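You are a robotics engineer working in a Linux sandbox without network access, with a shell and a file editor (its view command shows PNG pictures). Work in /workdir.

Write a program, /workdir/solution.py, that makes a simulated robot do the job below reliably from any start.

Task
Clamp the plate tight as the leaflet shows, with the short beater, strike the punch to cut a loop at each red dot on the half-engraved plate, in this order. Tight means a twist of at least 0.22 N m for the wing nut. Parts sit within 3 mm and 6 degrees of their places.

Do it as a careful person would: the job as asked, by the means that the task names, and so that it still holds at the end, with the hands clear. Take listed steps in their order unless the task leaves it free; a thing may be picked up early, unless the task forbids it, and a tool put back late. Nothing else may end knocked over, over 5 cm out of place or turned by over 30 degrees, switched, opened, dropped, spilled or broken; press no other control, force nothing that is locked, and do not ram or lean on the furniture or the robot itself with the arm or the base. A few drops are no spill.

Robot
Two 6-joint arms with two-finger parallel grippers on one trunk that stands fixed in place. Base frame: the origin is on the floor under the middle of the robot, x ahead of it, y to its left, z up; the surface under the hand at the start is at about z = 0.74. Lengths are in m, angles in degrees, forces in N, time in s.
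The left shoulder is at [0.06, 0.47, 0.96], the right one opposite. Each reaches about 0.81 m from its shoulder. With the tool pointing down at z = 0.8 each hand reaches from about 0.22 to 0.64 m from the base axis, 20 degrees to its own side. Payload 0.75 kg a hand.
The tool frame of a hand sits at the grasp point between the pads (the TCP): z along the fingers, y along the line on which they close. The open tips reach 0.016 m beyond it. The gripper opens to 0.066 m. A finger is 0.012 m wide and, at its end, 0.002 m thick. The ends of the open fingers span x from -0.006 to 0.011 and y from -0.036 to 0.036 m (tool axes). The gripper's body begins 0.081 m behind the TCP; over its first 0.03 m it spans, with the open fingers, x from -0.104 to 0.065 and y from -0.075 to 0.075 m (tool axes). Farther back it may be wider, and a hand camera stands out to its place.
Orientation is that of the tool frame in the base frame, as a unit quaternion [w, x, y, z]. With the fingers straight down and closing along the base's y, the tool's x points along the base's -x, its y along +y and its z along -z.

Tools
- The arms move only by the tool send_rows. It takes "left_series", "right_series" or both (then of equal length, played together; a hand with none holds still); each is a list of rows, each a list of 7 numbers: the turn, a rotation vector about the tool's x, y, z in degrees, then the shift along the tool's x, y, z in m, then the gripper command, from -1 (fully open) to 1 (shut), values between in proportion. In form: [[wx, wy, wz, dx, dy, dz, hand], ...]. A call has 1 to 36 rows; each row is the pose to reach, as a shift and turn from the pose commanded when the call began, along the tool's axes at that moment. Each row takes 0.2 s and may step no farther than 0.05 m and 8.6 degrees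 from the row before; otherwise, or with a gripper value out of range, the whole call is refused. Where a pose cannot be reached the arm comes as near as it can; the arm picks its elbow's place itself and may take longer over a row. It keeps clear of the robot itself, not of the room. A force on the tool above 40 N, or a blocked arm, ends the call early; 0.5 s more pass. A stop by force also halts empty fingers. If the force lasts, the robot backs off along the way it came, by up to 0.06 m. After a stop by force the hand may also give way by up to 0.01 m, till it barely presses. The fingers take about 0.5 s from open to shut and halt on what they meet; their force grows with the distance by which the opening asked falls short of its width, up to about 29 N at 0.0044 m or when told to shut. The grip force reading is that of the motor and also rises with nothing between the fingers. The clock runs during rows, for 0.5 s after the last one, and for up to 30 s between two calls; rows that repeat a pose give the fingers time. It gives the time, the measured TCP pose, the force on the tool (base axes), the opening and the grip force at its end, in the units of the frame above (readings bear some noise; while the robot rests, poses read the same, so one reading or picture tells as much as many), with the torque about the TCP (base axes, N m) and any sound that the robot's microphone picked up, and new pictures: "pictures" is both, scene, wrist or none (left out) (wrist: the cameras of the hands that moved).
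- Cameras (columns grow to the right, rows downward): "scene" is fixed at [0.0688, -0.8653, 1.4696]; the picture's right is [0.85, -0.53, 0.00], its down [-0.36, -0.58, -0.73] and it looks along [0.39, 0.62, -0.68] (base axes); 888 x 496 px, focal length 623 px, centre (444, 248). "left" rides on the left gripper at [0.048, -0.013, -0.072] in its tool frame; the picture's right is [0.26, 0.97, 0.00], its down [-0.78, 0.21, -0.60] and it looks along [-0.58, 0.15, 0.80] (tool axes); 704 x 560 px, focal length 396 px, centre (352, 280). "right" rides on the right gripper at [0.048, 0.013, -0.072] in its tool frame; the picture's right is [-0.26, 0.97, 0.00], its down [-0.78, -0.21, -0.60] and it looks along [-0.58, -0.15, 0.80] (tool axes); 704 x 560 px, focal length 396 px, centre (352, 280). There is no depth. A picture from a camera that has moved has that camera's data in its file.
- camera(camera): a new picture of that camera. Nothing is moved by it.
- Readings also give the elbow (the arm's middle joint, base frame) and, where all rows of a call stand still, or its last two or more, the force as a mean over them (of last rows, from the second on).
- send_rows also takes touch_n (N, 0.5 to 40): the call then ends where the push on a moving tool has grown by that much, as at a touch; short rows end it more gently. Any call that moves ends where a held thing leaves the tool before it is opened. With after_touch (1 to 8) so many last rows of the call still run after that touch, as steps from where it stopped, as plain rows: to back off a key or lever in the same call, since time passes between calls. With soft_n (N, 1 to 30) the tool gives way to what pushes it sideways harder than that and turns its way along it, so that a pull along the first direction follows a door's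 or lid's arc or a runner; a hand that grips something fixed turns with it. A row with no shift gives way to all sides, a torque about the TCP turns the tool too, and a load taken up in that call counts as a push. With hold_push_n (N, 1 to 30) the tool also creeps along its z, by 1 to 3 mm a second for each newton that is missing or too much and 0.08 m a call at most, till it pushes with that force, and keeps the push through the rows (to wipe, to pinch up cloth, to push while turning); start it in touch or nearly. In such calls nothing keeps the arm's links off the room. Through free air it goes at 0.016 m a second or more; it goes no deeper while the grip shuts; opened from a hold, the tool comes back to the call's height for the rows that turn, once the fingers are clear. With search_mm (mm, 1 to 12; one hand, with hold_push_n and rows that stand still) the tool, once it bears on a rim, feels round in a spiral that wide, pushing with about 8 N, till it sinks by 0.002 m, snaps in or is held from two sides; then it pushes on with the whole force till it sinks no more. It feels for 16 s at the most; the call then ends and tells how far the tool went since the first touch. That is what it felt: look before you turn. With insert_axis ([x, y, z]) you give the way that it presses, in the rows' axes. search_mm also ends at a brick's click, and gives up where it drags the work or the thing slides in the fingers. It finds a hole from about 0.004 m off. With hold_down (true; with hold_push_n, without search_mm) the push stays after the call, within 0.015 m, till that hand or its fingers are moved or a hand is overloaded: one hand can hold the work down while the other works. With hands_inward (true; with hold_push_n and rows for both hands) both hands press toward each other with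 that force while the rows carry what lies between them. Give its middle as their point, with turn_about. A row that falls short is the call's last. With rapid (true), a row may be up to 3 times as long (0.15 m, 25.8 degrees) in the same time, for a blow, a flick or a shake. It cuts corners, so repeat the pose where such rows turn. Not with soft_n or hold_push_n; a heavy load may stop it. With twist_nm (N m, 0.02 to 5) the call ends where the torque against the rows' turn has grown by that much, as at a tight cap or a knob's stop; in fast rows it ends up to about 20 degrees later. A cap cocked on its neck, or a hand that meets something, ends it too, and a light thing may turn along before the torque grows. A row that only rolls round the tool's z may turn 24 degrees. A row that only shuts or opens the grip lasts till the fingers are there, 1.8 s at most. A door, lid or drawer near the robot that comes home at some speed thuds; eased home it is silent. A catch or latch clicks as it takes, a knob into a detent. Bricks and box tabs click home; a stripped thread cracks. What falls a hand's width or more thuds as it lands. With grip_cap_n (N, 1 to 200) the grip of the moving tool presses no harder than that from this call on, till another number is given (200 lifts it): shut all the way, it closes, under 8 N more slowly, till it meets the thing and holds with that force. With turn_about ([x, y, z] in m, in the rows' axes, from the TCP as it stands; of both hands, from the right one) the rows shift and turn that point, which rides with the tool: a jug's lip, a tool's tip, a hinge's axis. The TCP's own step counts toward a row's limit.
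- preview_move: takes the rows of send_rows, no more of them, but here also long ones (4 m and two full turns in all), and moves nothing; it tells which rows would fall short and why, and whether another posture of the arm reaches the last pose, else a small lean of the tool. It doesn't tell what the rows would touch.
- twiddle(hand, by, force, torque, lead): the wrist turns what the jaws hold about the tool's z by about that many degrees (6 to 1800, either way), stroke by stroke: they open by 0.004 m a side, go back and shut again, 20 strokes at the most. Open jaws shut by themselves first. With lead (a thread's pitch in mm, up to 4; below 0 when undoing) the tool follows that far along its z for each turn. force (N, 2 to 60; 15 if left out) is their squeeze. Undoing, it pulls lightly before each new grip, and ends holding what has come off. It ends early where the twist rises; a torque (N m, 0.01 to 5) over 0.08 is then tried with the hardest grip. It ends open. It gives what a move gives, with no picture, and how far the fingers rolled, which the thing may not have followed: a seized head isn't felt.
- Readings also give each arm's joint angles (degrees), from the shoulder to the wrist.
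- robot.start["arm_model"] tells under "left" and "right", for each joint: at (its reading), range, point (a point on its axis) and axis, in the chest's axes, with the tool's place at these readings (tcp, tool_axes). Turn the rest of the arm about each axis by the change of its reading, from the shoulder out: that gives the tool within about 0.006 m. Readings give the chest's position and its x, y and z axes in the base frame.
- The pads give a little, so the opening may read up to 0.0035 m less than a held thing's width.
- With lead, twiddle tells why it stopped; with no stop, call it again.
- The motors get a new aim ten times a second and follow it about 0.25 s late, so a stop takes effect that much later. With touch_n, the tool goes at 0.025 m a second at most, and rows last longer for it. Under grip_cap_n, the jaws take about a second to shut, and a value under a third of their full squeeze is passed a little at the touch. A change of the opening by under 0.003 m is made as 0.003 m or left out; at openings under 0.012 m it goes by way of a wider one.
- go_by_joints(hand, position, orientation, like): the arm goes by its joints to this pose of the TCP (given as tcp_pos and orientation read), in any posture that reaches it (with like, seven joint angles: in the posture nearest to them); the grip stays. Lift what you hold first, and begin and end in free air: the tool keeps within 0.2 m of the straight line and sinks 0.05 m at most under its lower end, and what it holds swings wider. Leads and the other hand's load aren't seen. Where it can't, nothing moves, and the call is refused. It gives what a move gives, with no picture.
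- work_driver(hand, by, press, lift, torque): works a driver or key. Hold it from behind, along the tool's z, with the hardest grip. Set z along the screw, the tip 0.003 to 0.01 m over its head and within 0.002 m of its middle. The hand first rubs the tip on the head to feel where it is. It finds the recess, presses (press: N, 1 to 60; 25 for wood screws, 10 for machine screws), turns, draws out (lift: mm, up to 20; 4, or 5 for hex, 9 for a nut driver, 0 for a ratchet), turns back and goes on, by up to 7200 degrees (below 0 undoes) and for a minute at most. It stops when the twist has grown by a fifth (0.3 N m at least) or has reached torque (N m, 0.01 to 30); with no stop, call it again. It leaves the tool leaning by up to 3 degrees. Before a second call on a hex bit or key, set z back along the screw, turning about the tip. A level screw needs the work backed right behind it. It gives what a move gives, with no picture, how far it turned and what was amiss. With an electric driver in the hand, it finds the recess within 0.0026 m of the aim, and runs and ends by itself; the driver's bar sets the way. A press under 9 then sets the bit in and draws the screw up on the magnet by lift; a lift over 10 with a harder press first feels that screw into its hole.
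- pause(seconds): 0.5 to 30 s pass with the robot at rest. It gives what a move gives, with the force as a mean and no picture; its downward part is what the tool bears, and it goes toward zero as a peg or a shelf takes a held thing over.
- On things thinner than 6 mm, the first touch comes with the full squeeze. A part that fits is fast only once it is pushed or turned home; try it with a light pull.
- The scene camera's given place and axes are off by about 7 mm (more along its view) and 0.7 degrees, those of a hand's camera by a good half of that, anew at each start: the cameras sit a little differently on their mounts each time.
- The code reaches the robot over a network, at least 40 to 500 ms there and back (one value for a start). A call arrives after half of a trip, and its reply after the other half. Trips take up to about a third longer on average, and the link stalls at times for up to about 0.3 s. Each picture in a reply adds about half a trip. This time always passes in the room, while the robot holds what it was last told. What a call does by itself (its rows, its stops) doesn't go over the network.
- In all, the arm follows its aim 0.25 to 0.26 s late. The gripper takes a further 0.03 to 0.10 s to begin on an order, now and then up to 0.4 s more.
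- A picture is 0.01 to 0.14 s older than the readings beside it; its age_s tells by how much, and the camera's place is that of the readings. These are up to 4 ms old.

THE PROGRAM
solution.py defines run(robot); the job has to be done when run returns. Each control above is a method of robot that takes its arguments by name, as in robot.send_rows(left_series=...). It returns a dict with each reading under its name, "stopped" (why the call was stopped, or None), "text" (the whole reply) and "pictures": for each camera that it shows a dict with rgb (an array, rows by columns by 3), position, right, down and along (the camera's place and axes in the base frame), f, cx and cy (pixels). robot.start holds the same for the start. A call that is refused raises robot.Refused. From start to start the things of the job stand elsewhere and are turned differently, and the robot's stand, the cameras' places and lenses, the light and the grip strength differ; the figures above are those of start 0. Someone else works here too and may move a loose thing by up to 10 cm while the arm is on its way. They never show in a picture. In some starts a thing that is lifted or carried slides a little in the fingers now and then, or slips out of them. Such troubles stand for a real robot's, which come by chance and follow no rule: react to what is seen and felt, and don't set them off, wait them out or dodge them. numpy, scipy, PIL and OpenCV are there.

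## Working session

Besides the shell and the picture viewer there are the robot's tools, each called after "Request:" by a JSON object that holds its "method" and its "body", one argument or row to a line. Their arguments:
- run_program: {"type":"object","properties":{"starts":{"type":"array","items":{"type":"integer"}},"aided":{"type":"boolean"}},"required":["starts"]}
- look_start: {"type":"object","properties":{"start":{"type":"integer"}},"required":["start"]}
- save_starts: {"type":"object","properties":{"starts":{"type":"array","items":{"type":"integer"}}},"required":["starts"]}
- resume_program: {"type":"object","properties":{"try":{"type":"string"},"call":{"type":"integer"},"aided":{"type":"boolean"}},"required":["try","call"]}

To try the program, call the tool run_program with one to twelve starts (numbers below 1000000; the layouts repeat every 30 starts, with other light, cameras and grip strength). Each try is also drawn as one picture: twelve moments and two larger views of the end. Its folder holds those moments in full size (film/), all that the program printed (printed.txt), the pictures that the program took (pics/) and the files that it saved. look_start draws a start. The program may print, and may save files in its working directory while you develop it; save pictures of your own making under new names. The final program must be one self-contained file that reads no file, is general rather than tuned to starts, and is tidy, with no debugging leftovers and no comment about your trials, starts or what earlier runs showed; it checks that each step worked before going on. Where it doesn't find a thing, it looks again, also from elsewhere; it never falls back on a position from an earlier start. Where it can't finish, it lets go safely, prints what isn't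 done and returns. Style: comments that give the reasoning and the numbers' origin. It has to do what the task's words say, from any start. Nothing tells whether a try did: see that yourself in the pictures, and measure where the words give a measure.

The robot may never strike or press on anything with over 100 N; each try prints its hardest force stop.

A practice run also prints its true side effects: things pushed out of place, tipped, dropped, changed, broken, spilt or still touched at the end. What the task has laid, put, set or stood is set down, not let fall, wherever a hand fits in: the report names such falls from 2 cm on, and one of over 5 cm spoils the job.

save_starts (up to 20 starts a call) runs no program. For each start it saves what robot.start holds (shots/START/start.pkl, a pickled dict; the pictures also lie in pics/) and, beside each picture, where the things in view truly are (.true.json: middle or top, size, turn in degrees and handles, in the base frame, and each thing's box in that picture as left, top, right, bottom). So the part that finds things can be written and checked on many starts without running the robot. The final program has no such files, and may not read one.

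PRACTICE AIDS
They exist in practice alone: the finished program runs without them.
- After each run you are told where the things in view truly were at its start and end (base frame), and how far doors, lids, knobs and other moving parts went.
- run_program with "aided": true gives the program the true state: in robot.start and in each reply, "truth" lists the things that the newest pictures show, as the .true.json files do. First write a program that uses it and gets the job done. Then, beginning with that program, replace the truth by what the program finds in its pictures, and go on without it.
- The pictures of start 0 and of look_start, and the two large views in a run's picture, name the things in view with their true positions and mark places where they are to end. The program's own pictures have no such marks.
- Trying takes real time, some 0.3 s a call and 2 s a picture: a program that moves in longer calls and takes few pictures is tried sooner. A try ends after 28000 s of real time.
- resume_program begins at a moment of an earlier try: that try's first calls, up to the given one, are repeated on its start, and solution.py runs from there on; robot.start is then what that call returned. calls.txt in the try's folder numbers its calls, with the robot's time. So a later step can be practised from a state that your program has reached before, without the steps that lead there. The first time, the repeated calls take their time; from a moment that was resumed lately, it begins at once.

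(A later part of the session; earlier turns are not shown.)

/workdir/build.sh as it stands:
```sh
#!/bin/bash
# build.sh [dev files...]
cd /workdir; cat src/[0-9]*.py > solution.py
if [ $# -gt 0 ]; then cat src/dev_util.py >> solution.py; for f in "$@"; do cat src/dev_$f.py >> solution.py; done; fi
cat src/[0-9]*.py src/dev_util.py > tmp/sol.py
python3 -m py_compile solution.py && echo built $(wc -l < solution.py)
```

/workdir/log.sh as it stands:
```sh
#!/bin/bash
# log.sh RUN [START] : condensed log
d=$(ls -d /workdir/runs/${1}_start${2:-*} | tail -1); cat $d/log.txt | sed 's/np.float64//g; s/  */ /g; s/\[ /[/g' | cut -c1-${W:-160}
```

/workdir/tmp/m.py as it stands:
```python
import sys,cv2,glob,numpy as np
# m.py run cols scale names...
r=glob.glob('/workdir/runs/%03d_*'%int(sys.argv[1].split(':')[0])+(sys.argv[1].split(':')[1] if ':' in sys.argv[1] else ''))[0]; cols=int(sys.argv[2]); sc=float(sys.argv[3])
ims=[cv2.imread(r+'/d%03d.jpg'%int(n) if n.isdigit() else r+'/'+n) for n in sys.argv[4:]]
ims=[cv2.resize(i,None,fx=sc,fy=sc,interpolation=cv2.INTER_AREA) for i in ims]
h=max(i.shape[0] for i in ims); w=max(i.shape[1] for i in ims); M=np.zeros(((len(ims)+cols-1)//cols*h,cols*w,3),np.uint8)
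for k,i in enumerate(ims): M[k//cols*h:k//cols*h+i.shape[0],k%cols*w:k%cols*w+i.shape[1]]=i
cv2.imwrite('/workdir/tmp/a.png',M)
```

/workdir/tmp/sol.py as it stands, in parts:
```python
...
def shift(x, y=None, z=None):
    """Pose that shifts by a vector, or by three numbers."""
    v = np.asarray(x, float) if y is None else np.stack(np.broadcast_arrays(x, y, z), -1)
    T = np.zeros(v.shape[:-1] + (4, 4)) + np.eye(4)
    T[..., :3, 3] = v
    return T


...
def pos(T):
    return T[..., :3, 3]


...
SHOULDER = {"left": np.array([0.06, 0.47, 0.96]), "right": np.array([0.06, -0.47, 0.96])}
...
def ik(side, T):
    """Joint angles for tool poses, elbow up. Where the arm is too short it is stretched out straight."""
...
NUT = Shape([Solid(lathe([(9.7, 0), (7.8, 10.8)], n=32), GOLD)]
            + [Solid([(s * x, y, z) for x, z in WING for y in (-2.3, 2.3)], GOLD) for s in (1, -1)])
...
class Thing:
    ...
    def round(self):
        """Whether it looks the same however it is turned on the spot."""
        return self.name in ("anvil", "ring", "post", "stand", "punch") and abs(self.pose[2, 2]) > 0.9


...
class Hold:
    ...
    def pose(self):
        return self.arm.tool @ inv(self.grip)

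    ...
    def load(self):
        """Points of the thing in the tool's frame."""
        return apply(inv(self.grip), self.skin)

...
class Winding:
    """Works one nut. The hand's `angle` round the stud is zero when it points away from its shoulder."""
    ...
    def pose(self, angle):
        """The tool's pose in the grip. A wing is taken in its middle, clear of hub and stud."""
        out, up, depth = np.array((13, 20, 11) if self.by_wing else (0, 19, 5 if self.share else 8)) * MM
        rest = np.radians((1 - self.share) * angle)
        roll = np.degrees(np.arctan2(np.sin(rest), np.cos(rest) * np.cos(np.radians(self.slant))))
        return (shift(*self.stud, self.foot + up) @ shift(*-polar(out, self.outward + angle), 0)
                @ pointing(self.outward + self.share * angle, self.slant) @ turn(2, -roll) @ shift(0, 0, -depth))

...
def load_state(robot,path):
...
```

View /workdir/tmp/a.png

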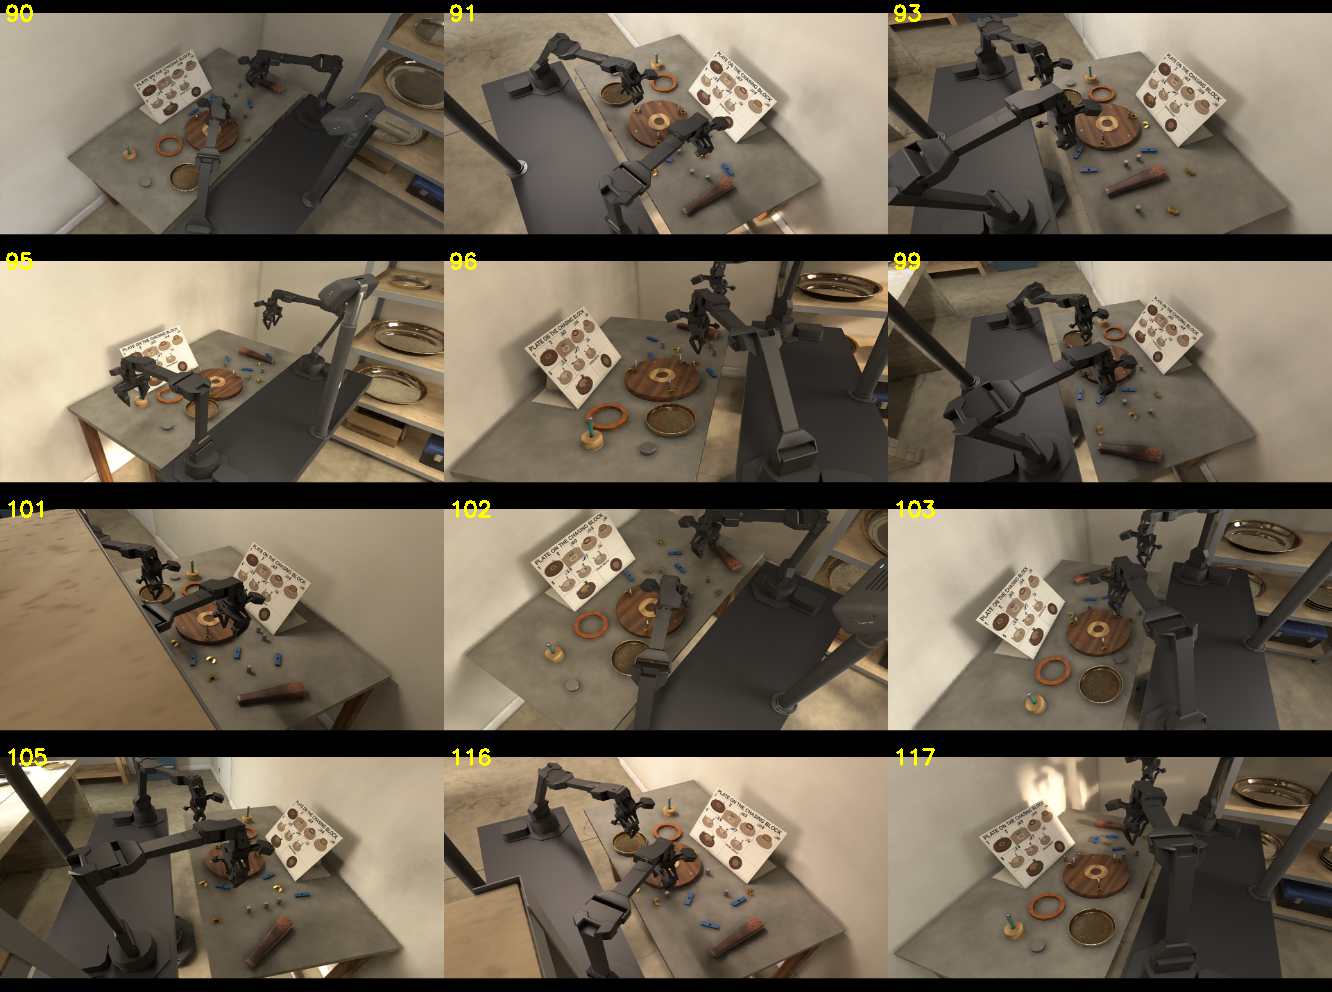

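```bash
cd /workdir && W=170 ./log.sh 058 101 | grep -v -E "\] (anchor|descend|line_up|align|press|inspect|lifted|width|at |take|met|seat|held|down|find|STATE)" | awk 'NR<30 || /TROUBLE|winding|GIVE|MISS|STOP|blow/' | cut -c1-170 | head -90; cat runs/058_start101/printed.txt | tail -5 | cut -c1-200
```

```text
[52 130s] plan anvil left False 0.0563 3.38 20 0 0
[73 203s] plan anvil right True 0.8235 0.8235 0 30 30
[102 262s] plan ring left True 1.691 1.691 0 30 30
[138 323s] plan plate left True 2.666 2.666 4 23 23
[179 402s] plan post right True 2.885 2.885 0 37 38
[210 455s] plan post right True 2.065 2.065 0 29 30
[251 516s] plan post right True 0.8244 0.8244 0 29 30
[292 576s] plan strap right True 2.007 2.007 0 29 30
[329 629s] plan strap right True 3.105 3.105 0 38 38
[364 681s] plan strap left True 0.9955 0.9955 0 9 10
[407 744s] plan strap right True 0.9278 0.9278 0 0 0
[445 801s] plan nut right True 2.756 2.756 0 34 75
[471 852s] plan nut right True 2.189 2.189 0 34 75
[494 894s] plan nut right False 0.8428 5.513 75 5 5
[511 931s] plan nut right True 2.175 2.175 0 40 70
[519 946s] SOUND heard: thud
[519 946s] TEXT stopped in row 7 (right hand): the held thing left the tool; the commanded pose is now the measured one
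[519 946s] TROUBLE stopped in row 7 (right hand): the held thing left the tool; the commanded pose is now the measured one
[522 949s] dropped nut [0.46 -0.32 0.83] [5.3 -211.5 -23.4] y129.0 t110 [-47.8 98.9 71.6] y105.0 t0 [115.2 6.5 71.6] y104.0 t0 #72
[528 960s] plan nut right True 3.034 3.034 0 15 94
[564 1028s] winding right 90 1 42
[564 1028s] winding left 180 0 0
[564 1028s] winding right 180 0 0
[566 1031s] glance nut m0.81/97 [0.64 0.43 0.16] lag -2 [-45.9 -89. 71.6] y8.0 t0 [-46.9 -89.1 45.6] y-120.0 t0 #80
[567 1033s] hover tips 58 w 57.7 G 0 Mz -0.03 miss [4.1 3. 14.9] dq [0.04 0.14 -0.38 -0.18 -0.04 0.24]
[568 1034s] glance nut m0.71/115 [-0.22 0.08 0.25] lag 0 [-45.9 -89. 71.6] y8.0 t0 [-46.9 -89.1 45.6] y-120.0 t0 #81
[574 1042s] grip tips 58 w 40.9 G 22 Mz 0.00 miss [-0.4 1.5 0.7] dq [-0.02 -0.04 0.03 0.04 -0.09 0.01]
[585 1053s] stroke 147 False [0. -0.04 -0.02 -0.03 0.01 0.04 -0.03 0.01 0.04 0.01]
[586 1055s] hover tips 90 w 57.7 G 0 Mz -0.03 miss [-1.5 -0.8 -1.2] dq [-0.06 0.14 0.2 -0.18 0.18 0.28]
[1229 2034s] MISS tips 50 w 58.2 G 0 Mz 0.11 miss [3.7 3.1 29. ] dq [0.02 -2.09 -0.55 0.44 0.15 0.01]
[1230 2036s] TROUBLE stopped in row 4 (right hand): the force on the tool passed its limit at 40 N (the readings are from after the stop); the commanded pose is now the m
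[1253 2071s] MISS tips 50 w 58.0 G 0 Mz 0.08 miss [5.3 3.2 46.2] dq [0.04 -3.63 0.58 0.21 -0.06 -0.05]
[1254 2073s] TROUBLE stopped in row 3 (right hand): the force on the tool passed its limit at 40 N (the readings are from after the stop); the commanded pose is now the m
[1274 2104s] TROUBLE stopped in row 2 (right hand): the force on the tool passed its limit at 40 N (the readings are from after the stop); the commanded pose is now the m
[1292 2132s] TROUBLE stopped in row 11 (right hand): the force on the tool passed its limit at 40 N (the readings are from after the stop); the commanded pose is now the 
[1309 2154s] MISS tips 50 w 58.0 G 0 Mz -0.12 miss [4.1 3.8 45.6] dq [0.01 -3.45 -0.48 0.62 0.64 -0.06]
[1310 2156s] TROUBLE stopped in row 3 (right hand): the force on the tool passed its limit at 40 N (the readings are from after the stop); the commanded pose is now the m
[1329 2184s] MISS tips 50 w 58.0 G 0 Mz 0.10 miss [3. 3.3 38.6] dq [0.04 -3.33 1.87 0.58 -1.05 -0.69]
[1330 2185s] TROUBLE stopped in row 3 (right hand): the force on the tool passed its limit at 40 N (the readings are from after the stop); the commanded pose is now the m
[1343 2205s] TROUBLE stopped in row 4 (right hand): the force on the tool passed its limit at 40 N (the readings are from after the stop); the commanded pose is now the m
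[1349 2212s] GIVE UP stopped in row 2 (right hand): the force on the tool passed its limit at 40 N (the readings are from after the stop); the commanded pose is now the m
trouble: stopped in row 3 (right hand): the force on the tool passed its limit at 40 N (the readings are from after the stop); the commanded pose is now the measured one
trouble: stopped in row 3 (right hand): the force on the tool passed its limit at 40 N (the readings are from after the stop); the commanded pose is now the measured one
trouble: stopped in row 4 (right hand): the force on the tool passed its limit at 40 N (the readings are from after the stop); the commanded pose is now the measured one
giving up: stopped in row 2 (right hand): the force on the tool passed its limit at 40 N (the readings are from after the stop); the commanded pose is now the measured one
not done: tighten the wing nuts; cut the loops and put the tools back
```

```bash
cd /workdir && W=190 ./log.sh 058 91 | tail -60
```

```text
[286 651s] STATE p7 at call 286
[286 651s] plan strap right True 1.624 1.624 0 19 20
[288 660s] take strap m0.91/151 [1.3 0.4 0.5] #41
[291 666s] line_up 2 1.104
[293 668s] descend 1 0.2564 0.1064 3.034 2.723
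[294 670s] at [0.25 -0.12 0.01] [-0.84 1.67 -0.5 ] 2.1122694
[295 671s] width 0.0172
[296 673s] lifted strap 10.15 9.85 [3.32 0.93] [-0.6 -0.8 -5.8]
[302 685s] line_up 3 0.8047
[302 685s] align strap m1.00/74 m0.96/105 [0.36 -0.07 -0.13] [-13. -0.37 24.88] #42
[304 687s] line_up 1 0.4695
[304 687s] align strap m1.00/74 m0.88/117 [0.6 -0.27 -0.11] [-12.85 -0.22 24.59] #43
[305 689s] descend 0 0.1001 0.04931 2.301 5.583
[306 690s] press 25.16 25.6 [-0.5 0.3 2.9] [-0.68 0.26]
[307 692s] press 17.5 23.16 [1.6 1.5 2.6] [-0.4 0.49]
[308 693s] press 9.72 15.5 [1.2 0.8 2. ] [0.13 0.9 ]
[309 695s] press 1.804 7.72 [1.4 0.4 2.3] [0.56 1.28]
[310 696s] press -0.6878 2.8 [-1.6 -2.4 7.1] [0.6 1.56]
[310 696s] seat -0.6878 [-1.6 -2.4 7.1]
[314 702s] inspect strap m0.99/113 m0.94/111 [0.33 0.46 0.76 1.07 0.81 0.24] #44
[314 702s] met strap [-0.31 -0.6 0.05] 0.9457 179.4
[314 702s] STATE p8 at call 314
[314 702s] plan nut right True 2.375 2.375 0 44 65
[316 709s] take nut m0.92/128 [1.8 0.7 1.9] #45
[319 714s] line_up 1 0.3407
[321 716s] descend 1 0.06162 0.1021 4.223 6.226
[322 718s] at [-0.07 0.12 -0.34] [1.73 0.95 0.01] 2.549231
[324 720s] line_up 1 0.598
[326 723s] descend 1 0.5 0.02497 1.519 8.538
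[327 725s] at [-0.4 0.37 -0.29] [1.52 -0.09 0.18] 2.549231
[328 727s] width 0.0406
[329 728s] lifted nut 7.989 7.842 [2.8 -0.09] [7.7 0.9 -5.6]
[332 739s] line_up 0 0.3112
[332 739s] align nut m0.88/99 m0.71/14 [1.04 1.02 -0.69] [-14. 0.6 21.88] #46
[334 742s] line_up 0 0.2559
[334 742s] align nut m0.81/97 m1.00/51 [0.66 1.45 -0.19] [-14.06 0.47 22. ] #47
[339 749s] line_up 3 0.6948
[339 749s] align nut m0.79/99 m1.00/54 [0.69 1.59 -0.48] [-14. 0.49 21.88] #48
[342 753s] line_up 1 0.6066
[342 753s] align nut m0.84/98 m1.00/51 [0.69 1.7 -0.44] [-14.02 0.53 21.92] #49
[349 762s] descend 6 0.3467 -0.7702 1.174 3.95
[350 763s] press 3.547 5.3 [-1.4 -1.2 8.6] [0.92 1.12]
[351 765s] press 2.913 2.8 [-11.8 -11.1 7.2] [1.57 2.1 ]
[352 768s] press 3.455 2.8 [-4.8 -2.3 5.7] [2.45 3.89]
[353 771s] press 3.271 2.8 [-2.2 0.2 4.8] [2.9 4.88]
[354 774s] press 3.111 2.8 [2.2 3.5 3.9] [3.42 5.63]
[355 777s] press 2.576 2.8 [-1. 1.3 4. ] [3.19 4.38]
[356 779s] press 1.584 2.8 [-10. -5.3 6.7] [4.13 6.11]
[356 779s] seat 1.584 [-10. -5.3 6.7]
[360 784s] inspect nut m0.31/86 m0.91/81 [0.27 0.51 1.58 2.06 2.12 1.75] #50
[362 792s] inspect nut m0.27/49 m0.95/77 [0.67 0.54 1.13 2.48 2.53 4.47] #51
[364 797s] inspect nut m0.41/59 m0.94/80 [0.51 0.77 0.83 2.05 1.83 2.03] #52
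[366 803s] inspect nut m0.23/66 m0.94/84 [0.76 0.62 1.22 1.88 2.58 3.2 ] #53
[366 803s] TROUBLE the nut is not seen in its place
[371 812s] inspect nut m0.33/63 m0.95/82 [1.45 1.15 2.08 2.49 2.39 3.06] #54
[373 817s] inspect nut m0.46/57 m0.86/85 [0.77 2.07 1.83 1.96 2.21 1.87] #55
[375 823s] inspect nut m0.14/56 m0.94/83 [0.64 0.64 0.51 1.8 1.99 1.61] #56
[379 833s] find nut 0 [(0.73)] [665.91 5.85 751.13] [-0. 0.94 -0.34]
[379 833s] GIVE UP no hand can take a nut
[379 833s] STATE last at call 379
```

```bash
cd /workdir && ./build.sh r && cat tmp/rv.py | head -30 && cd tmp && cat > w1.py <<'E'
from rv import *
import sol
sol.LOG=lambda s:None
for s in (90,91,95,96,99,101,102,105,117):
    st=pickle.load(open(f'../runs/058_start{s}/state_last.pkl','rb'))[0]
    class R: pass
    shop=load_state(R(),f'../runs/058_start{s}/state_cal.pkl')
    B=shop.block
    nut=Thing('nut',NUT,B@shift(.108,0,.06)); shop.things.append(nut)
    w=Winding(shop,nut)
    print(s,(pos(B)*1e3).round(),w.arm.side,w.span,w.share,w.slant,'dist %.3f'%np.linalg.norm((pos(nut.pose)-SHOULDER[w.arm.side])[:2]))
    for bw in (False,True):
        w.by_wing=bw
        print('   ',bw,' '.join('%d:%s'%(a,ik(w.arm.side,w.pose(a))[[1,2,4]].round()) for a in (-45,0,30,45,50)))
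E
python3 w1.py
```

```text
built 2876
from sol import *
import glob,json,sys,os
def run_dir(r): 
    r=str(r); return glob.glob('/workdir/runs/%03d_start'%int(r.split(':')[0])+(r.split(':')[1] if ':' in r else '*'))[0]
def state(r,name): return load_state(None,run_dir(r)+'/state_%s.pkl'%name)
def pics(r): return sorted(f[:-5] for f in glob.glob(run_dir(r)+'/pics/*.json') if 'scene' not in f and 'true' not in f)
def pic_view(shop,f,opening=.066):
    j=json.load(open(f+'.json')); side=f.split('_')[-1]; a=shop.arms[side]
    C=shift(j['position']); C[:3,:3]=Rotation.from_matrix(np.array([j[k] for k in('right','down','along')]).T).as_matrix()
    a.motors=ik(side,C@inv(a.nominal_mount)); a.opening=opening; j['rgb']=cv2.imread(f+'.png')[:,:,::-1]
    return View(a,j)
90 [451. -62. 770.] right 90 1 24 dist 0.644
    False -45:[60. 35. 71.] 0:[50. 53. 53.] 30:[54. 46. 61.] 45:[60. 35. 71.] 50:[63. 29. 75.]
    True -45:[55. 42. 69.] 0:[46. 60. 50.] 30:[50. 53. 58.] 45:[55. 42. 69.] 50:[58. 36. 73.]
91 [458.  -7. 770.] right 90 1 46 dist 0.687
    False -45:[64. 35. 59.] 0:[49. 65. 20.] 30:[55. 54. 41.] 45:[64. 35. 59.] 50:[71. 21. 68.]
    True -45:[60. 43. 58.] 0:[45. 72. 17.] 30:[51. 60. 39.] 45:[60. 43. 58.] 50:[65. 32. 65.]
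95 [ 458. -105.  770.] right 180 0 12 dist 0.625
    False -45:[56. 38. 73.] 0:[56. 38. 73.] 30:[56. 38. 73.] 45:[56. 38. 73.] 50:[56. 38. 73.]
    True -45:[53. 45. 71.] 0:[51. 47. 69.] 30:[52. 46. 70.] 45:[53. 45. 71.] 50:[53. 44. 71.]
96 [504. -62. 770.] right 90 1 46 dist 0.685
    False -45:[63. 36. 59.] 0:[49. 66. 20.] 30:[54. 54. 40.] 45:[63. 36. 59.] 50:[70. 24. 67.]
    True -45:[59. 44. 57.] 0:[45. 72. 17.] 30:[50. 61. 39.] 45:[59. 44. 57.] 50:[64. 34. 65.]
99 [450.  -7. 770.] right 90 1 42 dist 0.680
    False -45:[63. 35. 61.] 0:[49. 63. 26.] 30:[54. 52. 44.] 45:[63. 35. 61.] 50:[69. 23. 69.]
    True -45:[59. 42. 59.] 0:[45. 70. 23.] 30:[50. 59. 42.] 45:[59. 42. 59.] 50:[64. 33. 66.]
101 [498. -65. 770.] right 90 1 42 dist 0.679
    False -45:[62. 36. 60.] 0:[48. 64. 26.] 30:[54. 53. 43.] 45:[62. 36. 60.] 50:[68. 25. 68.]
    True -45:[58. 44. 59.] 0:[44. 70. 23.] 30:[50. 60. 42.] 45:[58. 44. 59.] 50:[63. 35. 66.]
102 [ 452. -112.  771.] right 180 0 10 dist 0.615
    False -45:[55. 40. 75.] 0:[55. 40. 75.] 30:[55. 40. 75.] 45:[55. 40. 75.] 50:[55. 40. 75.]
    True -45:[52. 46. 72.] 0:[50. 49. 71.] 30:[51. 47. 71.] 45:[52. 46. 72.] 50:[52. 46. 72.]
105 [506.  37. 770.] left 90 0.8 46 dist 0.704
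    False -45:[64. 36. 52.] 0:[53. 57. 24.] 30:[57. 49. 38.] 45:[64. 36. 52.] 50:[68. 28. 58.]
    True -45:[59. 44. 50.] 0:[48. 65. 21.] 30:[53. 56. 36.] 45:[59. 44. 50.] 50:[62. 37. 55.]
117 [453.  37. 770.] left 90 1 34 dist 0.663
    False -45:[60. 37. 64.] 0:[49. 60. 37.] 30:[53. 51. 50.] 45:[60. 37. 64.] 50:[65. 29. 70.]
    True -45:[56. 44. 62.] 0:[44. 67. 35.] 30:[49. 57. 48.] 45:[56. 44. 62.] 50:[60. 36. 68.]
```

```bash
cd /workdir && python3 tmp/m.py 58:91 3 0.62 46 48 49 50 52 55
```

```text
(no output)
```

View /workdir/tmp/a.png

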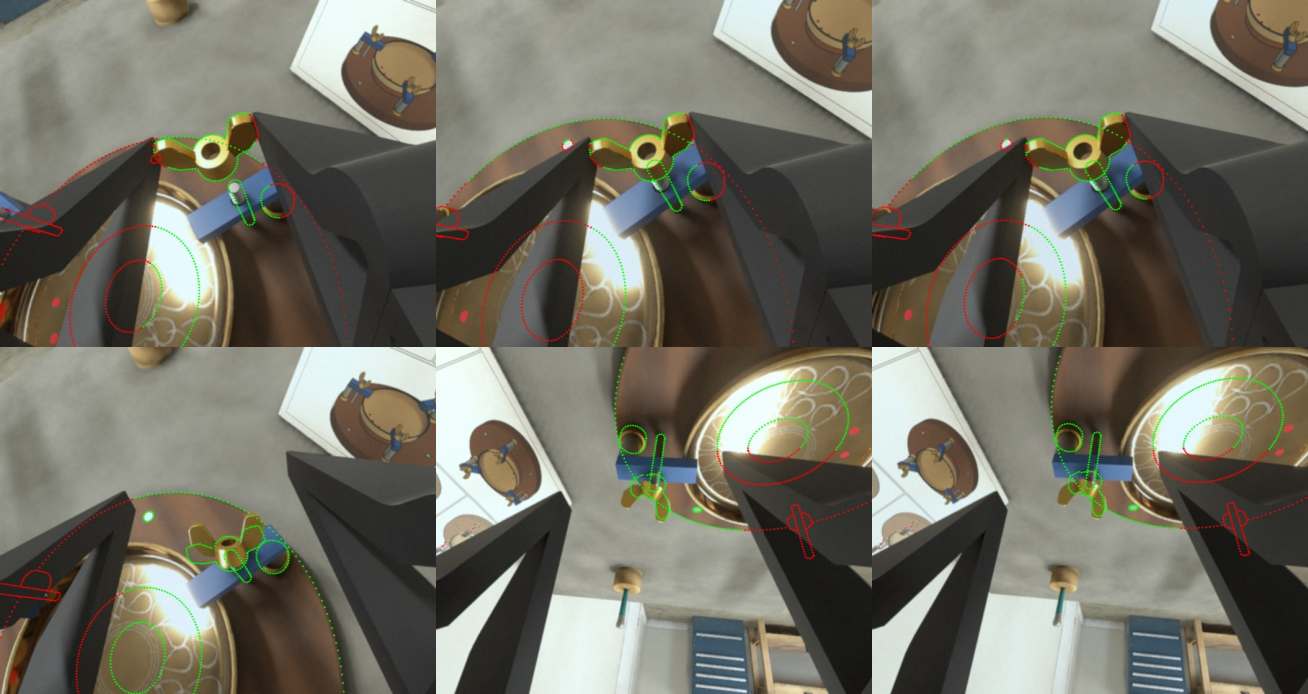

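```bash
cd /workdir && for s in 90 91 95 96 99 101 102 105 117; do echo "== $s"; W=200 ./log.sh 058 $s | awk '/plan nut/{on=1} /winding/{on=0} on' | grep -E "plan nut|press|seat|met nut|TROUBLE|descend" | awk '{ if ($3=="plan") printf "\n%s %s %s/%s: ", $5,$6,$10,$11; else if ($3=="descend") printf "d%s ", $4; else if ($3=="press") {n=NF; printf "P%.1f(%s,%s) ", $4, $(n-1), $n} else if ($3=="seat") printf "SEAT "; else if ($3=="met") printf "met%s %s %s t%.0f ", $5,$6,$7,$8; else printf "TROUBLE " }'; echo; done
```

```text
== 90

right True 34/75: d0 d2 d2 P7.8([0.34,1.77]) P1.0([-0.06,0.08]) SEAT met[0.51 0.65 1.51] t1 
right True 30/80: d0 d1 P7.4([0.57,-0.43]) P0.9(-0.2,]) SEAT met[-0.23 0.65 -0.81] t0 
right False 5/5: d0 d0 
right True 40/70: d0 d1 P4.9([-0.49,-0.28]) P0.7([0.49,-0.34]) SEAT met[-0.2 0.33 -0.69] t1 
== 91

right True 44/65: d1 d1 d6 P3.5([0.92,1.12]) P2.9(2.1,]) P3.5([2.45,3.89]) P3.3([2.9,4.88]) P3.1([3.42,5.63]) P2.6([3.19,4.38]) P1.6([4.13,6.11]) SEAT TROUBLE 
== 95

right True 30/80: d0 d3 P6.9([-0.13,0.48]) P1.0([-0.34,-0.21]) SEAT met[0.38 -0.47 -1. t0 
right True 15/94: d0 d6 P8.1([1.26,0.27]) P-1.7([-1.68,-0.59]) SEAT met[0.88 0.46 0.66] t1 
right False 4/5: d0 d0 
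right True 45/65: d0 d1 P2.8(0.1,]) P-0.4([-0.08,0.14]) SEAT met[-0.18 -0.05 -0.37] t0 
== 96

right True 34/75: d0 d1 P9.1([0.91,-0.97]) P8.2([1.59,-1.04]) P7.9(-0.8,]) P1.1([-1.05,0.35]) SEAT TROUBLE met[0.31 -0.3 -0.31] t1 
right True 40/70: d1 d0 P9.3([0.47,-0.02]) P4.3([0.74,-0.75]) P3.2([0.82,-0.77]) P3.0([1.9,-0.32]) P2.7(0.1,]) P2.6([2.78,0.06]) SEAT met[-0.4 0.62 -0.52] t0 
right True 24/85: d0 d0 P3.2([-0.65,0.19]) P0.3([-0.35,-0.29]) SEAT met[-0.68 0.79 0.47] t1 
== 99

right True 30/80: d0 d0 P8.0([0.45,0.48]) P7.5([0.63,0.81]) P3.1([0.24,0.49]) P2.8([0.62,0.88]) P0.5([1.11,1.45]) SEAT met[0.41 -0.41 0.16] t1 
right True 15/94: d0 d2 P6.7([0.07,-0.06]) P1.0([-1.18,-0.42]) SEAT met[-0.61 0.11 -0.93] t1 
right False 5/5: d1 d7 
right True 45/65: d0 d3 d0 P4.3([-0.68,-0.11]) P0.1([0.23,0.07]) SEAT met[-0.14 0.17 -0.78] t1 
== 101

right True 34/75: d0 d2 P6.5([-0.23,1.36]) P-0.1([-1.31,0.98]) SEAT met[0.56 0.32 -0.53] t3 
right True 34/75: d0 d0 P7.1([0.86,0.29]) P2.1(-0.5,]) P-0.2([-0.74,-0.58]) SEAT met[-0.36 0.31 -0.47] t0 
right False 5/5: d0 d0 
right True 40/70: d0 TROUBLE 
right True 15/94: d0 d4 P-2.1([-0.79,-0.67]) SEAT met[0.72 -0.57 -0.54] t1 
== 102

right True 34/75: d1 d1 P7.0([0.21,-0.02]) P2.4([-0.49,-0.41]) P-0.2([-0.07,-0.74]) SEAT met[0.3 0.32 0.76] t1 
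right False 4/5: d0 d0 
right True 45/65: d0 d1 P4.4([-0.12,-2.37]) P1.6([-0.82,-2.13]) P1.6([-0.76,-2.04]) SEAT met[-0.37 0.27 -0.53] t0 
right False 4/5: d0 d0 
right True 40/70: d0 d2 d1 P4.6(0.5,]) P0.1([0.39,0.27]) SEAT met[-0.03 -0.02 -0.4 t0 
== 105

right True 35/75: d0 d2 P1.4([-0.93,-0.39]) P-0.1([-1.01,0.09]) SEAT met[0.19 -0.71 -0.2 t0 
right True 15/94: d0 d3 P3.5([-0.19,-1.43]) P-0.4(-0.7,]) SEAT met[-0.02 0.12 1.22] t2 
right True 29/80: d1 d0 P0.4([-1.06,-0.96]) SEAT met[0.41 0.16 -0.53] t0 
== 117

right True 45/65: d0 d0 P9.5([-0.06,1.13]) P4.3(-0.,]) P4.8([0.64,1.48]) P2.7([1.06,2.62]) P2.9([1.45,3.42]) P2.3([2.02,4.87]) SEAT met[-0.13 -0.89 -0.1 t0 
right True 29/80: d0 d2 P9.2([1.11,-0.21]) P8.4([1.25,0.68]) P3.3(0.2,]) P3.6([0.09,0.78]) P2.8([1.54,2.45]) SEAT met[-0.46 0.25 -1.51] t1 
right True 30/80: d1 d1 P7.2([0.82,-2.49]) P2.4([-1.27,-1.33]) P-1.3([-1.51,-0.23]) SEAT met[0.89 -0.61 -0.59] t1 
```

```bash
cd /workdir && cat tmp/straps.py | head -20; for s in 90 117 96; do echo "== $s"; W=230 ./log.sh 058 $s | grep -E "glance|stroke|grip |MISS|TROUBLE" | awk '/stroke/{t=$4} {a[NR]=$0; T[NR]=t} END{for(i=1;i<=NR;i++) if ((T[i]>1985 || T[i+1]>2050 || T[i+2]>2050)) print a[i]}' | head -34 | cut -c1-215; done
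```

```text
import sys,re,glob
for a in sys.argv[1:]:
    r,s=a.split(':'); L=open(glob.glob('/workdir/runs/%s_start%s'%(r,s))[0]+'/log.txt').read().split('\n')
    last={}; print('==',a,[l.split('] ')[1] for l in L if 'winding' in l][:1])
    grip=''; st=''
    for l in L:
        if '] grip ' in l: grip=l.split('] grip ')[1][:9]
        if '] stroke ' in l: st=l.split('] stroke ')[1][:5]
        m=re.search(r'glance.*\] y(\S+) t\S+ \[\s*(\S+)\s+(\S+)\s+(\S+)\s*\] y(\S+) t(\S+)',l)
        if m:
            k=(round(float(m[2])/60),round(float(m[3])/60))
            if k not in last: print(' ',k,'first',m[5])
            elif last[k]!=m[5]: print('  ',k,l.split(']')[0],grip,st,last[k],'->',m[5])
            last[k]=m[5]
== 90
[684 1242s] glance nut m0.78/122 [-0.09 0.08 0.9 ] lag -0 [-49.1 -92.6 65.7] y44.0 t0 [-49.1 -91.6 45.7] y60.0 t0 #80
[685 1244s] grip tips 90 w 40.8 G 22 Mz -0.08 miss [-0. -0. -0.7] dq [-0.13 0.38 -0.1 0.12 -0.13 -0.13]
[692 1253s] stroke 2114 False [-0.02 -0.01 0.01 0.01 -0.03 -0.06]
[696 1264s] glance nut m0.97/105 [0.64 0.09 1.27] lag -1 [-50.4 95.4 71.7] y106.0 t0 [-50.4 95.4 45.7] y-60.0 t0 #81
[698 1268s] glance nut m0.88/113 [-0.22 0.43 1.38] lag 0 [-50.4 95.4 71.7] y106.0 t0 [-50.4 95.4 45.7] y-60.0 t0 #82
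[703 1274s] grip tips 68 w 40.8 G 21 Mz -0.03 miss [0.1 -0.2 0.2] dq [0.01 0.02 0.13 0.06 0.15 -0. ]
[1181 1973s] glance nut m0.88/129 [-0.21 0.46 2.28] lag 1 [112.3 2.5 65.7] y-5.0 t0 [113.3 3.5 45.7] y0.0 t0 #117
[1185 1978s] grip tips 45 w 40.8 G 22 Mz -0.06 miss [0.1 -1.4 -0.8] dq [-0.03 0.12 -0.04 0.03 -0.04 0. ]
[1192 1988s] stroke 2061 False [-0.02 0.03 -0.06 -0.06 -0.01 0.03]
[1194 1993s] glance nut m0.80/60 [-0.3 0.72 1.75] lag -3 [112.3 2.5 64.7] y-95.0 t0 [113.3 3.5 45.7] y0.0 t0 #118
[1200 2001s] grip WING 42 w 3.9 G 28 Mz -0.05 miss [-0.5 -0.7 -2.8] dq [-0.14 0.27 0.83 0.24 -0.73 -0.11]
[1209 2014s] stroke 2151 False [-0.04 0.05 0. 0.04 -0.01 0. 0. -0. ] [3.9 3.9 3.9 3.9 3.9 3.9 3.9 3.9 3.9]
[1211 2019s] glance nut m0.85/111 [0.37 -0.2 2.42] lag 0 [112.3 2.5 64.7] y175.0 t0 [113.3 2.5 45.7] y0.0 t0 #119
[1217 2026s] grip tips 50 w 39.8 G 16 Mz -0.07 miss [0. -0.9 -3.3] dq [-0.07 1.39 -0.01 0.03 -0.14 -0.43]
[1234 2049s] stroke 2246 False [0.07 0.08 0.05 0.06 0.02 0.08 -0. 0.03 0.07 0.12 0.09 0.12 0.13 0.11 0.16 0.11] [39.8 39.8 39.8 39.8 39.6 39.6 39.6 39.3 39.3 39.1 39. 38.9 38.9 38.9 38.9 38.9 38.7]
[1236 2054s] glance nut m0.71/70 [-0.36 -0.48 1.76] lag 16 [112.3 2.5 64.7] y96.0 t0 [113.3 2.5 45.7] y-3.0 t0 #120
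[1238 2058s] glance nut m0.93/98 [0.33 -1.22 1.25] lag 0 [112.3 2.5 64.7] y96.0 t0 [113.3 2.5 45.7] y-3.0 t0 #121
[1243 2064s] grip tips -19 w 40.4 G 17 Mz 0.05 miss [-0.6 -0.1 -0.4] dq [-0.07 0.53 -0.18 -0.08 0.44 -0. ]
[1250 2073s] stroke 2255 False [0.17 0.17 0.12 0.12 0.18] [40.4 40.8 40.9 40.9 40.9 40.9]
[1252 2078s] glance nut m0.88/69 [-0.4 0.39 1.95] lag 15 [112.3 2.5 64.7] y86.0 t0 [113.3 2.5 45.7] y-4.0 t0 #122
[1258 2086s] grip WING 46 w 3.9 G 28 Mz 0.01 miss [0.6 0.1 -3. ] dq [-0.02 0.33 -0.07 0.05 0.16 -0.11]
[1266 2096s] stroke 2275 True [0.19 0.2 0.22 0.22 0.28 0.26] [3.9 4. 4. 4.2 4.3 4.6 5.6]
[1268 2098s] glance nut m0.71/66 [0.02 -0.21 1.47] lag 10 [112.3 2.5 64.7] y60.0 t0 [113.3 1.5 45.7] y-5.0 t0 #123
[1274 2106s] grip WING 21 w 3.9 G 28 Mz 0.00 miss [-0.3 -0.2 -0. ] dq [-0.05 -0.05 0.08 0.07 0.49 -0.07]
[1279 2113s] stroke 2283 True [0.26 0.27 0.24] [3.9 4.3 5.4 6.5]
[1281 2116s] glance nut m0.99/69 [0.14 -0.05 1.47] lag 15 [112.3 2.5 64.7] y58.0 t0 [113.3 1.5 45.7] y-6.0 t0 #124
[1285 2122s] grip WING 18 w 3.9 G 28 Mz -0.01 miss [-0.1 0.4 -0.2] dq [-0.01 0.25 -0.06 0.08 0.09 -0.22]
[1289 2128s] stroke 2279 True [0.27 0.26] [3.9 4.5 5.6]
[1292 2132s] glance nut m0.82/56 [-0.11 0.58 1.38] lag 9 [112.3 2.5 64.7] y56.0 t0 [113.3 1.5 45.7] y-7.0 t0 #125
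[1295 2143s] glance nut m0.99/97 [0.14 -0.59 0.87] lag -1 [-50.4 95.4 65.7] y-52.0 t0 [-50.4 95.4 45.7] y-60.0 t0 #126
[1297 2146s] glance nut m0.99/110 [-0.11 0.78 1.12] lag 0 [-50.4 95.4 65.7] y-52.0 t0 [-50.4 95.4 45.7] y-60.0 t0 #127
[1301 2152s] grip tips 90 w 40.8 G 22 Mz -0.01 miss [-1.1 -1.2 1.1] dq [-0.06 0.26 -0.01 0.03 0.12 -0.09]
[1308 2160s] stroke 2137 False [0.01 0.02 -0.01 0.01 0.05 0.08]
[1310 2164s] glance nut m0.96/100 [0.06 -0.26 1.02] lag -0 [-50.4 95.4 64.7] y128.0 t0 [-50.4 95.4 45.7] y-60.0 t0 #128
== 117
[814 1382s] stroke 2044 False [0.01 0.02 0.03 -0.06 -0.01 -0. ]
[818 1394s] glance nut m0.98/90 [0.47 0.57 1.09] lag 4 [-53. 97. 72.] y128.0 t0 [-52. 96. 46.] y-59.0 t0 #106
[820 1397s] glance nut m0.95/100 [0.04 0.34 0.81] lag -0 [-53. 97. 72.] y128.0 t0 [-52. 96. 46.] y-59.0 t0 #107
[825 1403s] grip tips 82 w 40.8 G 25 Mz 0.01 miss [0.9 0.8 1.3] dq [0. -0.16 -0.02 0.09 0.19 0.38]
[1317 2138s] stroke 2049 False [0.05 0. -0.01 -0.05 -0.01 -0.02]
[1319 2144s] glance nut m0.93/94 [1.04 0.2 1.14] lag -0 [109.8 4.5 65. ] y-86.0 t0 [109.8 4.5 46. ] y-180.0 t0 #145
[1326 2152s] grip tips 45 w 40.8 G 26 Mz -0.10 miss [-0.1 -0. -1.8] dq [-0.08 0.28 -0.2 0.19 -0.02 -0.21]
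[1334 2164s] stroke 2139 False [-0.01 0.01 0.02 0.06 0. 0.04 0.04]
[1336 2170s] glance nut m0.81/52 [0.33 0. 1.34] lag 0 [109.8 4.5 65. ] y-175.0 t0 [109.8 4.5 46. ] y-180.0 t0 #146
[1344 2179s] grip WING 46 w 3.8 G 33 Mz 0.05 miss [-0.4 0.3 -3.9] dq [-0.06 0.27 -0.28 0.56 0.06 -0.19]
[1361 2202s] stroke 2229 False [-0.03 0.03 0. -0. 0.01 0.01 0.03 -0.02 0.07 0.01 0.07 0.03 0.13 0.11 0.06 0.17] [3.8 3.8 3.8 3.8 3.8 3.8 3.8 3.8 3.8 3.8 3.8 3.8 3.8 4. 4. 4. 4. ]
[1363 2207s] glance nut m0.91/89 [-0.38 0.03 0.85] lag 1 [109.8 4.5 65. ] y95.0 t0 [109.8 3.5 46. ] y179.0 t0 #147
[1369 2215s] grip tips 50 w 40.8 G 26 Mz -0.13 miss [0.7 0. 0.4] dq [-0.03 0.36 -0.12 0.48 0.12 -0.17]
[1383 2234s] stroke 2301 True [0.08 0.08 0.01 0.11 0.18 0.23 0.14 0.19 0.17 0.18 0.08 -0.13] [40.8 40.8 40.8 40.8 40.8 40.8 40.8 40.8 40.8 40.8 40.4 39.8 38.2]
[1385 2236s] glance nut m0.85/95 [0.12 0.22 0.52] lag 28 [109.8 4.5 65. ] y51.0 t0 [109.8 3.5 46. ] y177.0 t0 #148
[1390 2245s] grip tips 17 w 40.0 G 20 Mz 0.02 miss [-0.4 -0.1 -1.7] dq [0.03 0.24 -0.25 -0.12 0.7 0.01]
[1397 2255s] stroke 2308 True [0.09 0.16 0.11 0.12 0.14 0.14] [40. 40. 39.8 39.2 39.4 39. 38.2]
[1399 2257s] glance nut m0.84/99 [0.06 -0.13 0.54] lag 33 [109.8 4.5 65. ] y49.0 t0 [109.8 3.5 46. ] y176.0 t0 #149
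[1401 2261s] glance nut m0.89/92 [0.01 0. 0.86] lag 0 [109.8 4.5 65. ] y49.0 t0 [109.8 3.5 46. ] y176.0 t0 #150
[1407 2268s] grip tips 15 w 37.6 G 10 Mz 0.15 miss [-3.8 0.8 -5.6] dq [-0.29 0.61 -0.04 0.29 0.55 -0.98]
[1419 2284s] stroke 2333 False [0.21 0.25 0.25 0.3 0.26 0.28 0.21 0.24 0.23 0.32] [37.6 36.2 36.4 36.8 37.2 36.8 37.2 37.2 37.2 37.2 37.6]
[1421 2289s] glance nut m0.80/51 [-0.32 -0.12 0.66] lag 1 [109.8 4.5 64. ] y-10.0 t0 [110.8 4.5 46. ] y172.0 t0 #151
[1425 2294s] grip WING 32 w 3.8 G 33 Mz 0.08 miss [1.2 0.2 -1.1] dq [0.02 0.29 -0.08 0.56 0.18 -0.51]
[1429 2299s] stroke 2344 True [0.35 0.33] [3.8 4.2 5.4]
[1432 2303s] glance nut m0.88/42 [0.66 0.38 0.31] lag 10 [109.8 4.5 64. ] y-10.0 t0 [110.8 4.5 46. ] y172.0 t0 #152
[1434 2307s] glance nut m0.94/71 [0.15 -0.59 0.89] lag -0 [-53. 97. 66.] y-44.0 t0 [-52. 97. 47.] y-59.0 t1 #153
[1436 2311s] glance nut m0.95/79 [-0.19 0.61 0.98] lag -0 [-53. 97. 66.] y-44.0 t0 [-52. 97. 47.] y-59.0 t1 #154
[1442 2318s] grip tips 105 w 40.0 G 21 Mz 0.04 miss [0.5 1.1 -0.7] dq [0.02 -0.06 0.14 0.18 0.09 -0.02]
[1456 2333s] stroke 2166 False [0.06 0. 0.07 0.07 0.03 0.03 0.1 0.07 0.14 0.16 0.15 0.18] [40. 39.8 39.8 39.8 39.8 39.8 39.8 39.8 39.8 39.8 39.8 39.8 39.8]
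[1458 2336s] glance nut m0.98/88 [0.3 0.23 0.53] lag -0 [-53. 97. 65.] y121.0 t0 [-54. 96. 46.] y-60.0 t0 #155
[1459 2338s] grip tips 91 w 39.2 G 21 Mz -0.04 miss [-0.6 -1.3 0.5] dq [-0.02 -0.01 -0.29 0.1 0.35 -0.27]
[1465 2345s] stroke 2189 False [0.17 0.17 0.27 0.35] [39.2 39.2 39.2 39.6 40.2]
[1468 2350s] glance nut m0.97/64 [-0.45 -0.65 1.21] lag 7 [-53. 97. 65.] y106.0 t0 [-54. 96. 46.] y-61.0 t0 #156
[1471 2360s] glance nut m0.95/61 [0.46 0.04 0.7 ] lag 2 [-51.4 -90. 65. ] y-128.0 t0 [-51.4 -90. 46. ] y-121.0 t0 #157
== 96
[595 1083s] glance nut m0.74/105 [0.21 0.29 0.7 ] lag -0 [-51.8 -92.4 65.6] y40.0 t0 [-52.8 -92.4 45.6] y59.0 t0 #89
[596 1085s] grip tips 91 w 40.6 G 25 Mz -0.01 miss [-0.1 -0.1 -0.3] dq [-0.02 0.94 -0.16 0.05 -0.2 0.18]
[603 1094s] stroke 2128 False [0.05 -0.03 0. 0.04 -0.03 0.03]
[607 1107s] glance nut m0.97/101 [0.27 0.34 0.64] lag -0 [-54.2 95.6 71.6] y111.0 t0 [-54.2 94.6 45.6] y120.0 t0 #90
[609 1110s] glance nut m0.97/111 [-0.15 0.25 0.91] lag 0 [-54.2 95.6 71.6] y111.0 t0 [-54.2 94.6 45.6] y120.0 t0 #91
[615 1117s] grip tips 68 w 40.6 G 28 Mz 0.01 miss [0.3 0.2 -1.5] dq [-0.1 -0.07 0.01 0.34 -0.18 -0.06]
[1123 1964s] stroke 2001 False [0.02 0.02 0.04 -0.03 -0. -0.03]
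[1126 1971s] glance nut m0.96/73 [0.21 0. 0.64] lag 0 [109. 3.7 65.6] y-98.0 t0 [109. 3.7 45.6] y0.0 t0 #126
[1128 1974s] glance nut m0.82/77 [-0.34 -0.2 0.94] lag -0 [109. 3.7 65.6] y-98.0 t0 [109. 3.7 45.6] y0.0 t0 #127
[1134 1981s] grip WING 45 w 3.8 G 33 Mz 0.01 miss [0.1 -1.9 0.8] dq [-0.09 -0.16 0.22 0. 0.18 -0.19]
[1141 1994s] stroke 2092 False [0.09 0.08 -0.02 -0.04 -0.07 -0.05]
[1143 2000s] glance nut m0.77/131 [0.69 0.37 1.28] lag -0 [109. 3.7 64.6] y171.0 t0 [109. 3.7 45.6] y0.0 t0 #128
[1148 2007s] grip tips 50 w 40.6 G 31 Mz -0.03 miss [0.4 0.9 2.5] dq [-0.21 -0.61 -1.12 0.7 0.65 -0.11]
[1162 2028s] stroke 2187 False [0.06 0.01 0.01 -0.01 -0.07 0.05 0.07 0.07 0.06 0.1 0.06 0.14 0.09] [40.6 40.6 40.6 40.6 40.6 40.6 40.6 40.6 40.6 40.6 40.6 40.6 40.6 40.6]
[1164 2035s] glance nut m0.80/56 [-0.19 1.11 0.62] lag 0 [109. 3.7 64.6] y76.0 t0 [109. 3.7 45.6] y0.0 t0 #129
[1171 2044s] grip WING 39 w 3.8 G 33 Mz 0.09 miss [-0.7 -1.7 -0.4] dq [-0.13 0.27 0.74 0.73 -0.44 -0.18]
[1177 2052s] stroke 2210 False [0.26 0.3 0.28 0.35] [3.8 4.1 4.3 4.6 4.9]
[1180 2056s] glance nut m0.81/57 [1.04 0.05 0.44] lag 8 [109. 3.7 64.6] y60.0 t0 [109. 2.7 45.6] y1.0 t0 #130
[1183 2068s] glance nut m0.98/86 [-0.05 -0.77 0.78] lag 2 [-54.2 95.6 65.6] y-47.0 t0 [-53.2 94.6 45.6] y120.0 t0 #131
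[1185 2072s] glance nut m0.96/85 [0.04 0.77 0.35] lag -0 [-54.2 95.6 65.6] y-47.0 t0 [-53.2 94.6 45.6] y120.0 t0 #132
[1189 2077s] grip tips 91 w 40.6 G 26 Mz 0.02 miss [-0.2 -0.3 1. ] dq [-0.09 0.31 0.2 0.11 0.2 -0.02]
[1196 2087s] stroke 2138 False [0.01 0.02 0. -0. -0.03 0.03]
[1198 2090s] glance nut m0.94/87 [-0.01 0.11 0.15] lag 0 [-54.2 95.6 64.6] y133.0 t0 [-53.2 94.6 45.6] y120.0 t0 #133
[1199 2092s] grip tips 105 w 39.7 G 23 Mz 0.03 miss [-0.7 -1.3 -0.7] dq [-0.13 0.41 0.46 -0.03 -0.25 0.21]
[1212 2107s] stroke 2202 False [0. 0.02 0.03 0.06 0.08 0.16 0.22 0.26 0.31 0.29 0.39] [39.7 39.7 39.7 39.7 39.7 39.7 39.7 39.7 39.7 39.7 40. 40.3]
[1215 2113s] glance nut m0.78/80 [-0.31 -0.86 1.11] lag 7 [-54.2 95.6 64.6] y75.0 t0 [-53.2 94.6 45.6] y120.0 t0 #134
[1218 2123s] glance nut m0.83/71 [0.56 0.05 0.8 ] lag -0 [-51.8 -92.4 64.6] y-140.0 t0 [-52.9 -91.4 45.6] y60.0 t0 #135
[1220 2127s] glance nut m0.63/91 [-0.75 -0.19 0.68] lag 0 [-51.8 -92.4 64.6] y-140.0 t0 [-52.9 -91.4 45.6] y60.0 t0 #136
[1225 2134s] grip tips 105 w 40.0 G 20 Mz 0.00 miss [-0.1 0.4 -0.5] dq [-0.04 -0. 0.21 0.19 -0.36 -0.13]
[1246 2157s] stroke 2241 False [0.01 0.04 0.01 0.05 0.09 0.05 -0.01 0.03 0.1 0.04 0.11 0.13 0.11 0.14 0.23 0.23 0.26 0.3 0.35] [40. 40. 40. 40. 40. 40. 40. 40. 40. 40. 40. 40. 40. 40. 40. 40. 40. 40. 40. 40.3]
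[1249 2162s] glance nut m0.85/84 [0.59 0.12 0.32] lag 0 [-51.8 -92.4 64.6] y107.0 t0 [-52.9 -91.4 45.6] y57.0 t0 #137
```

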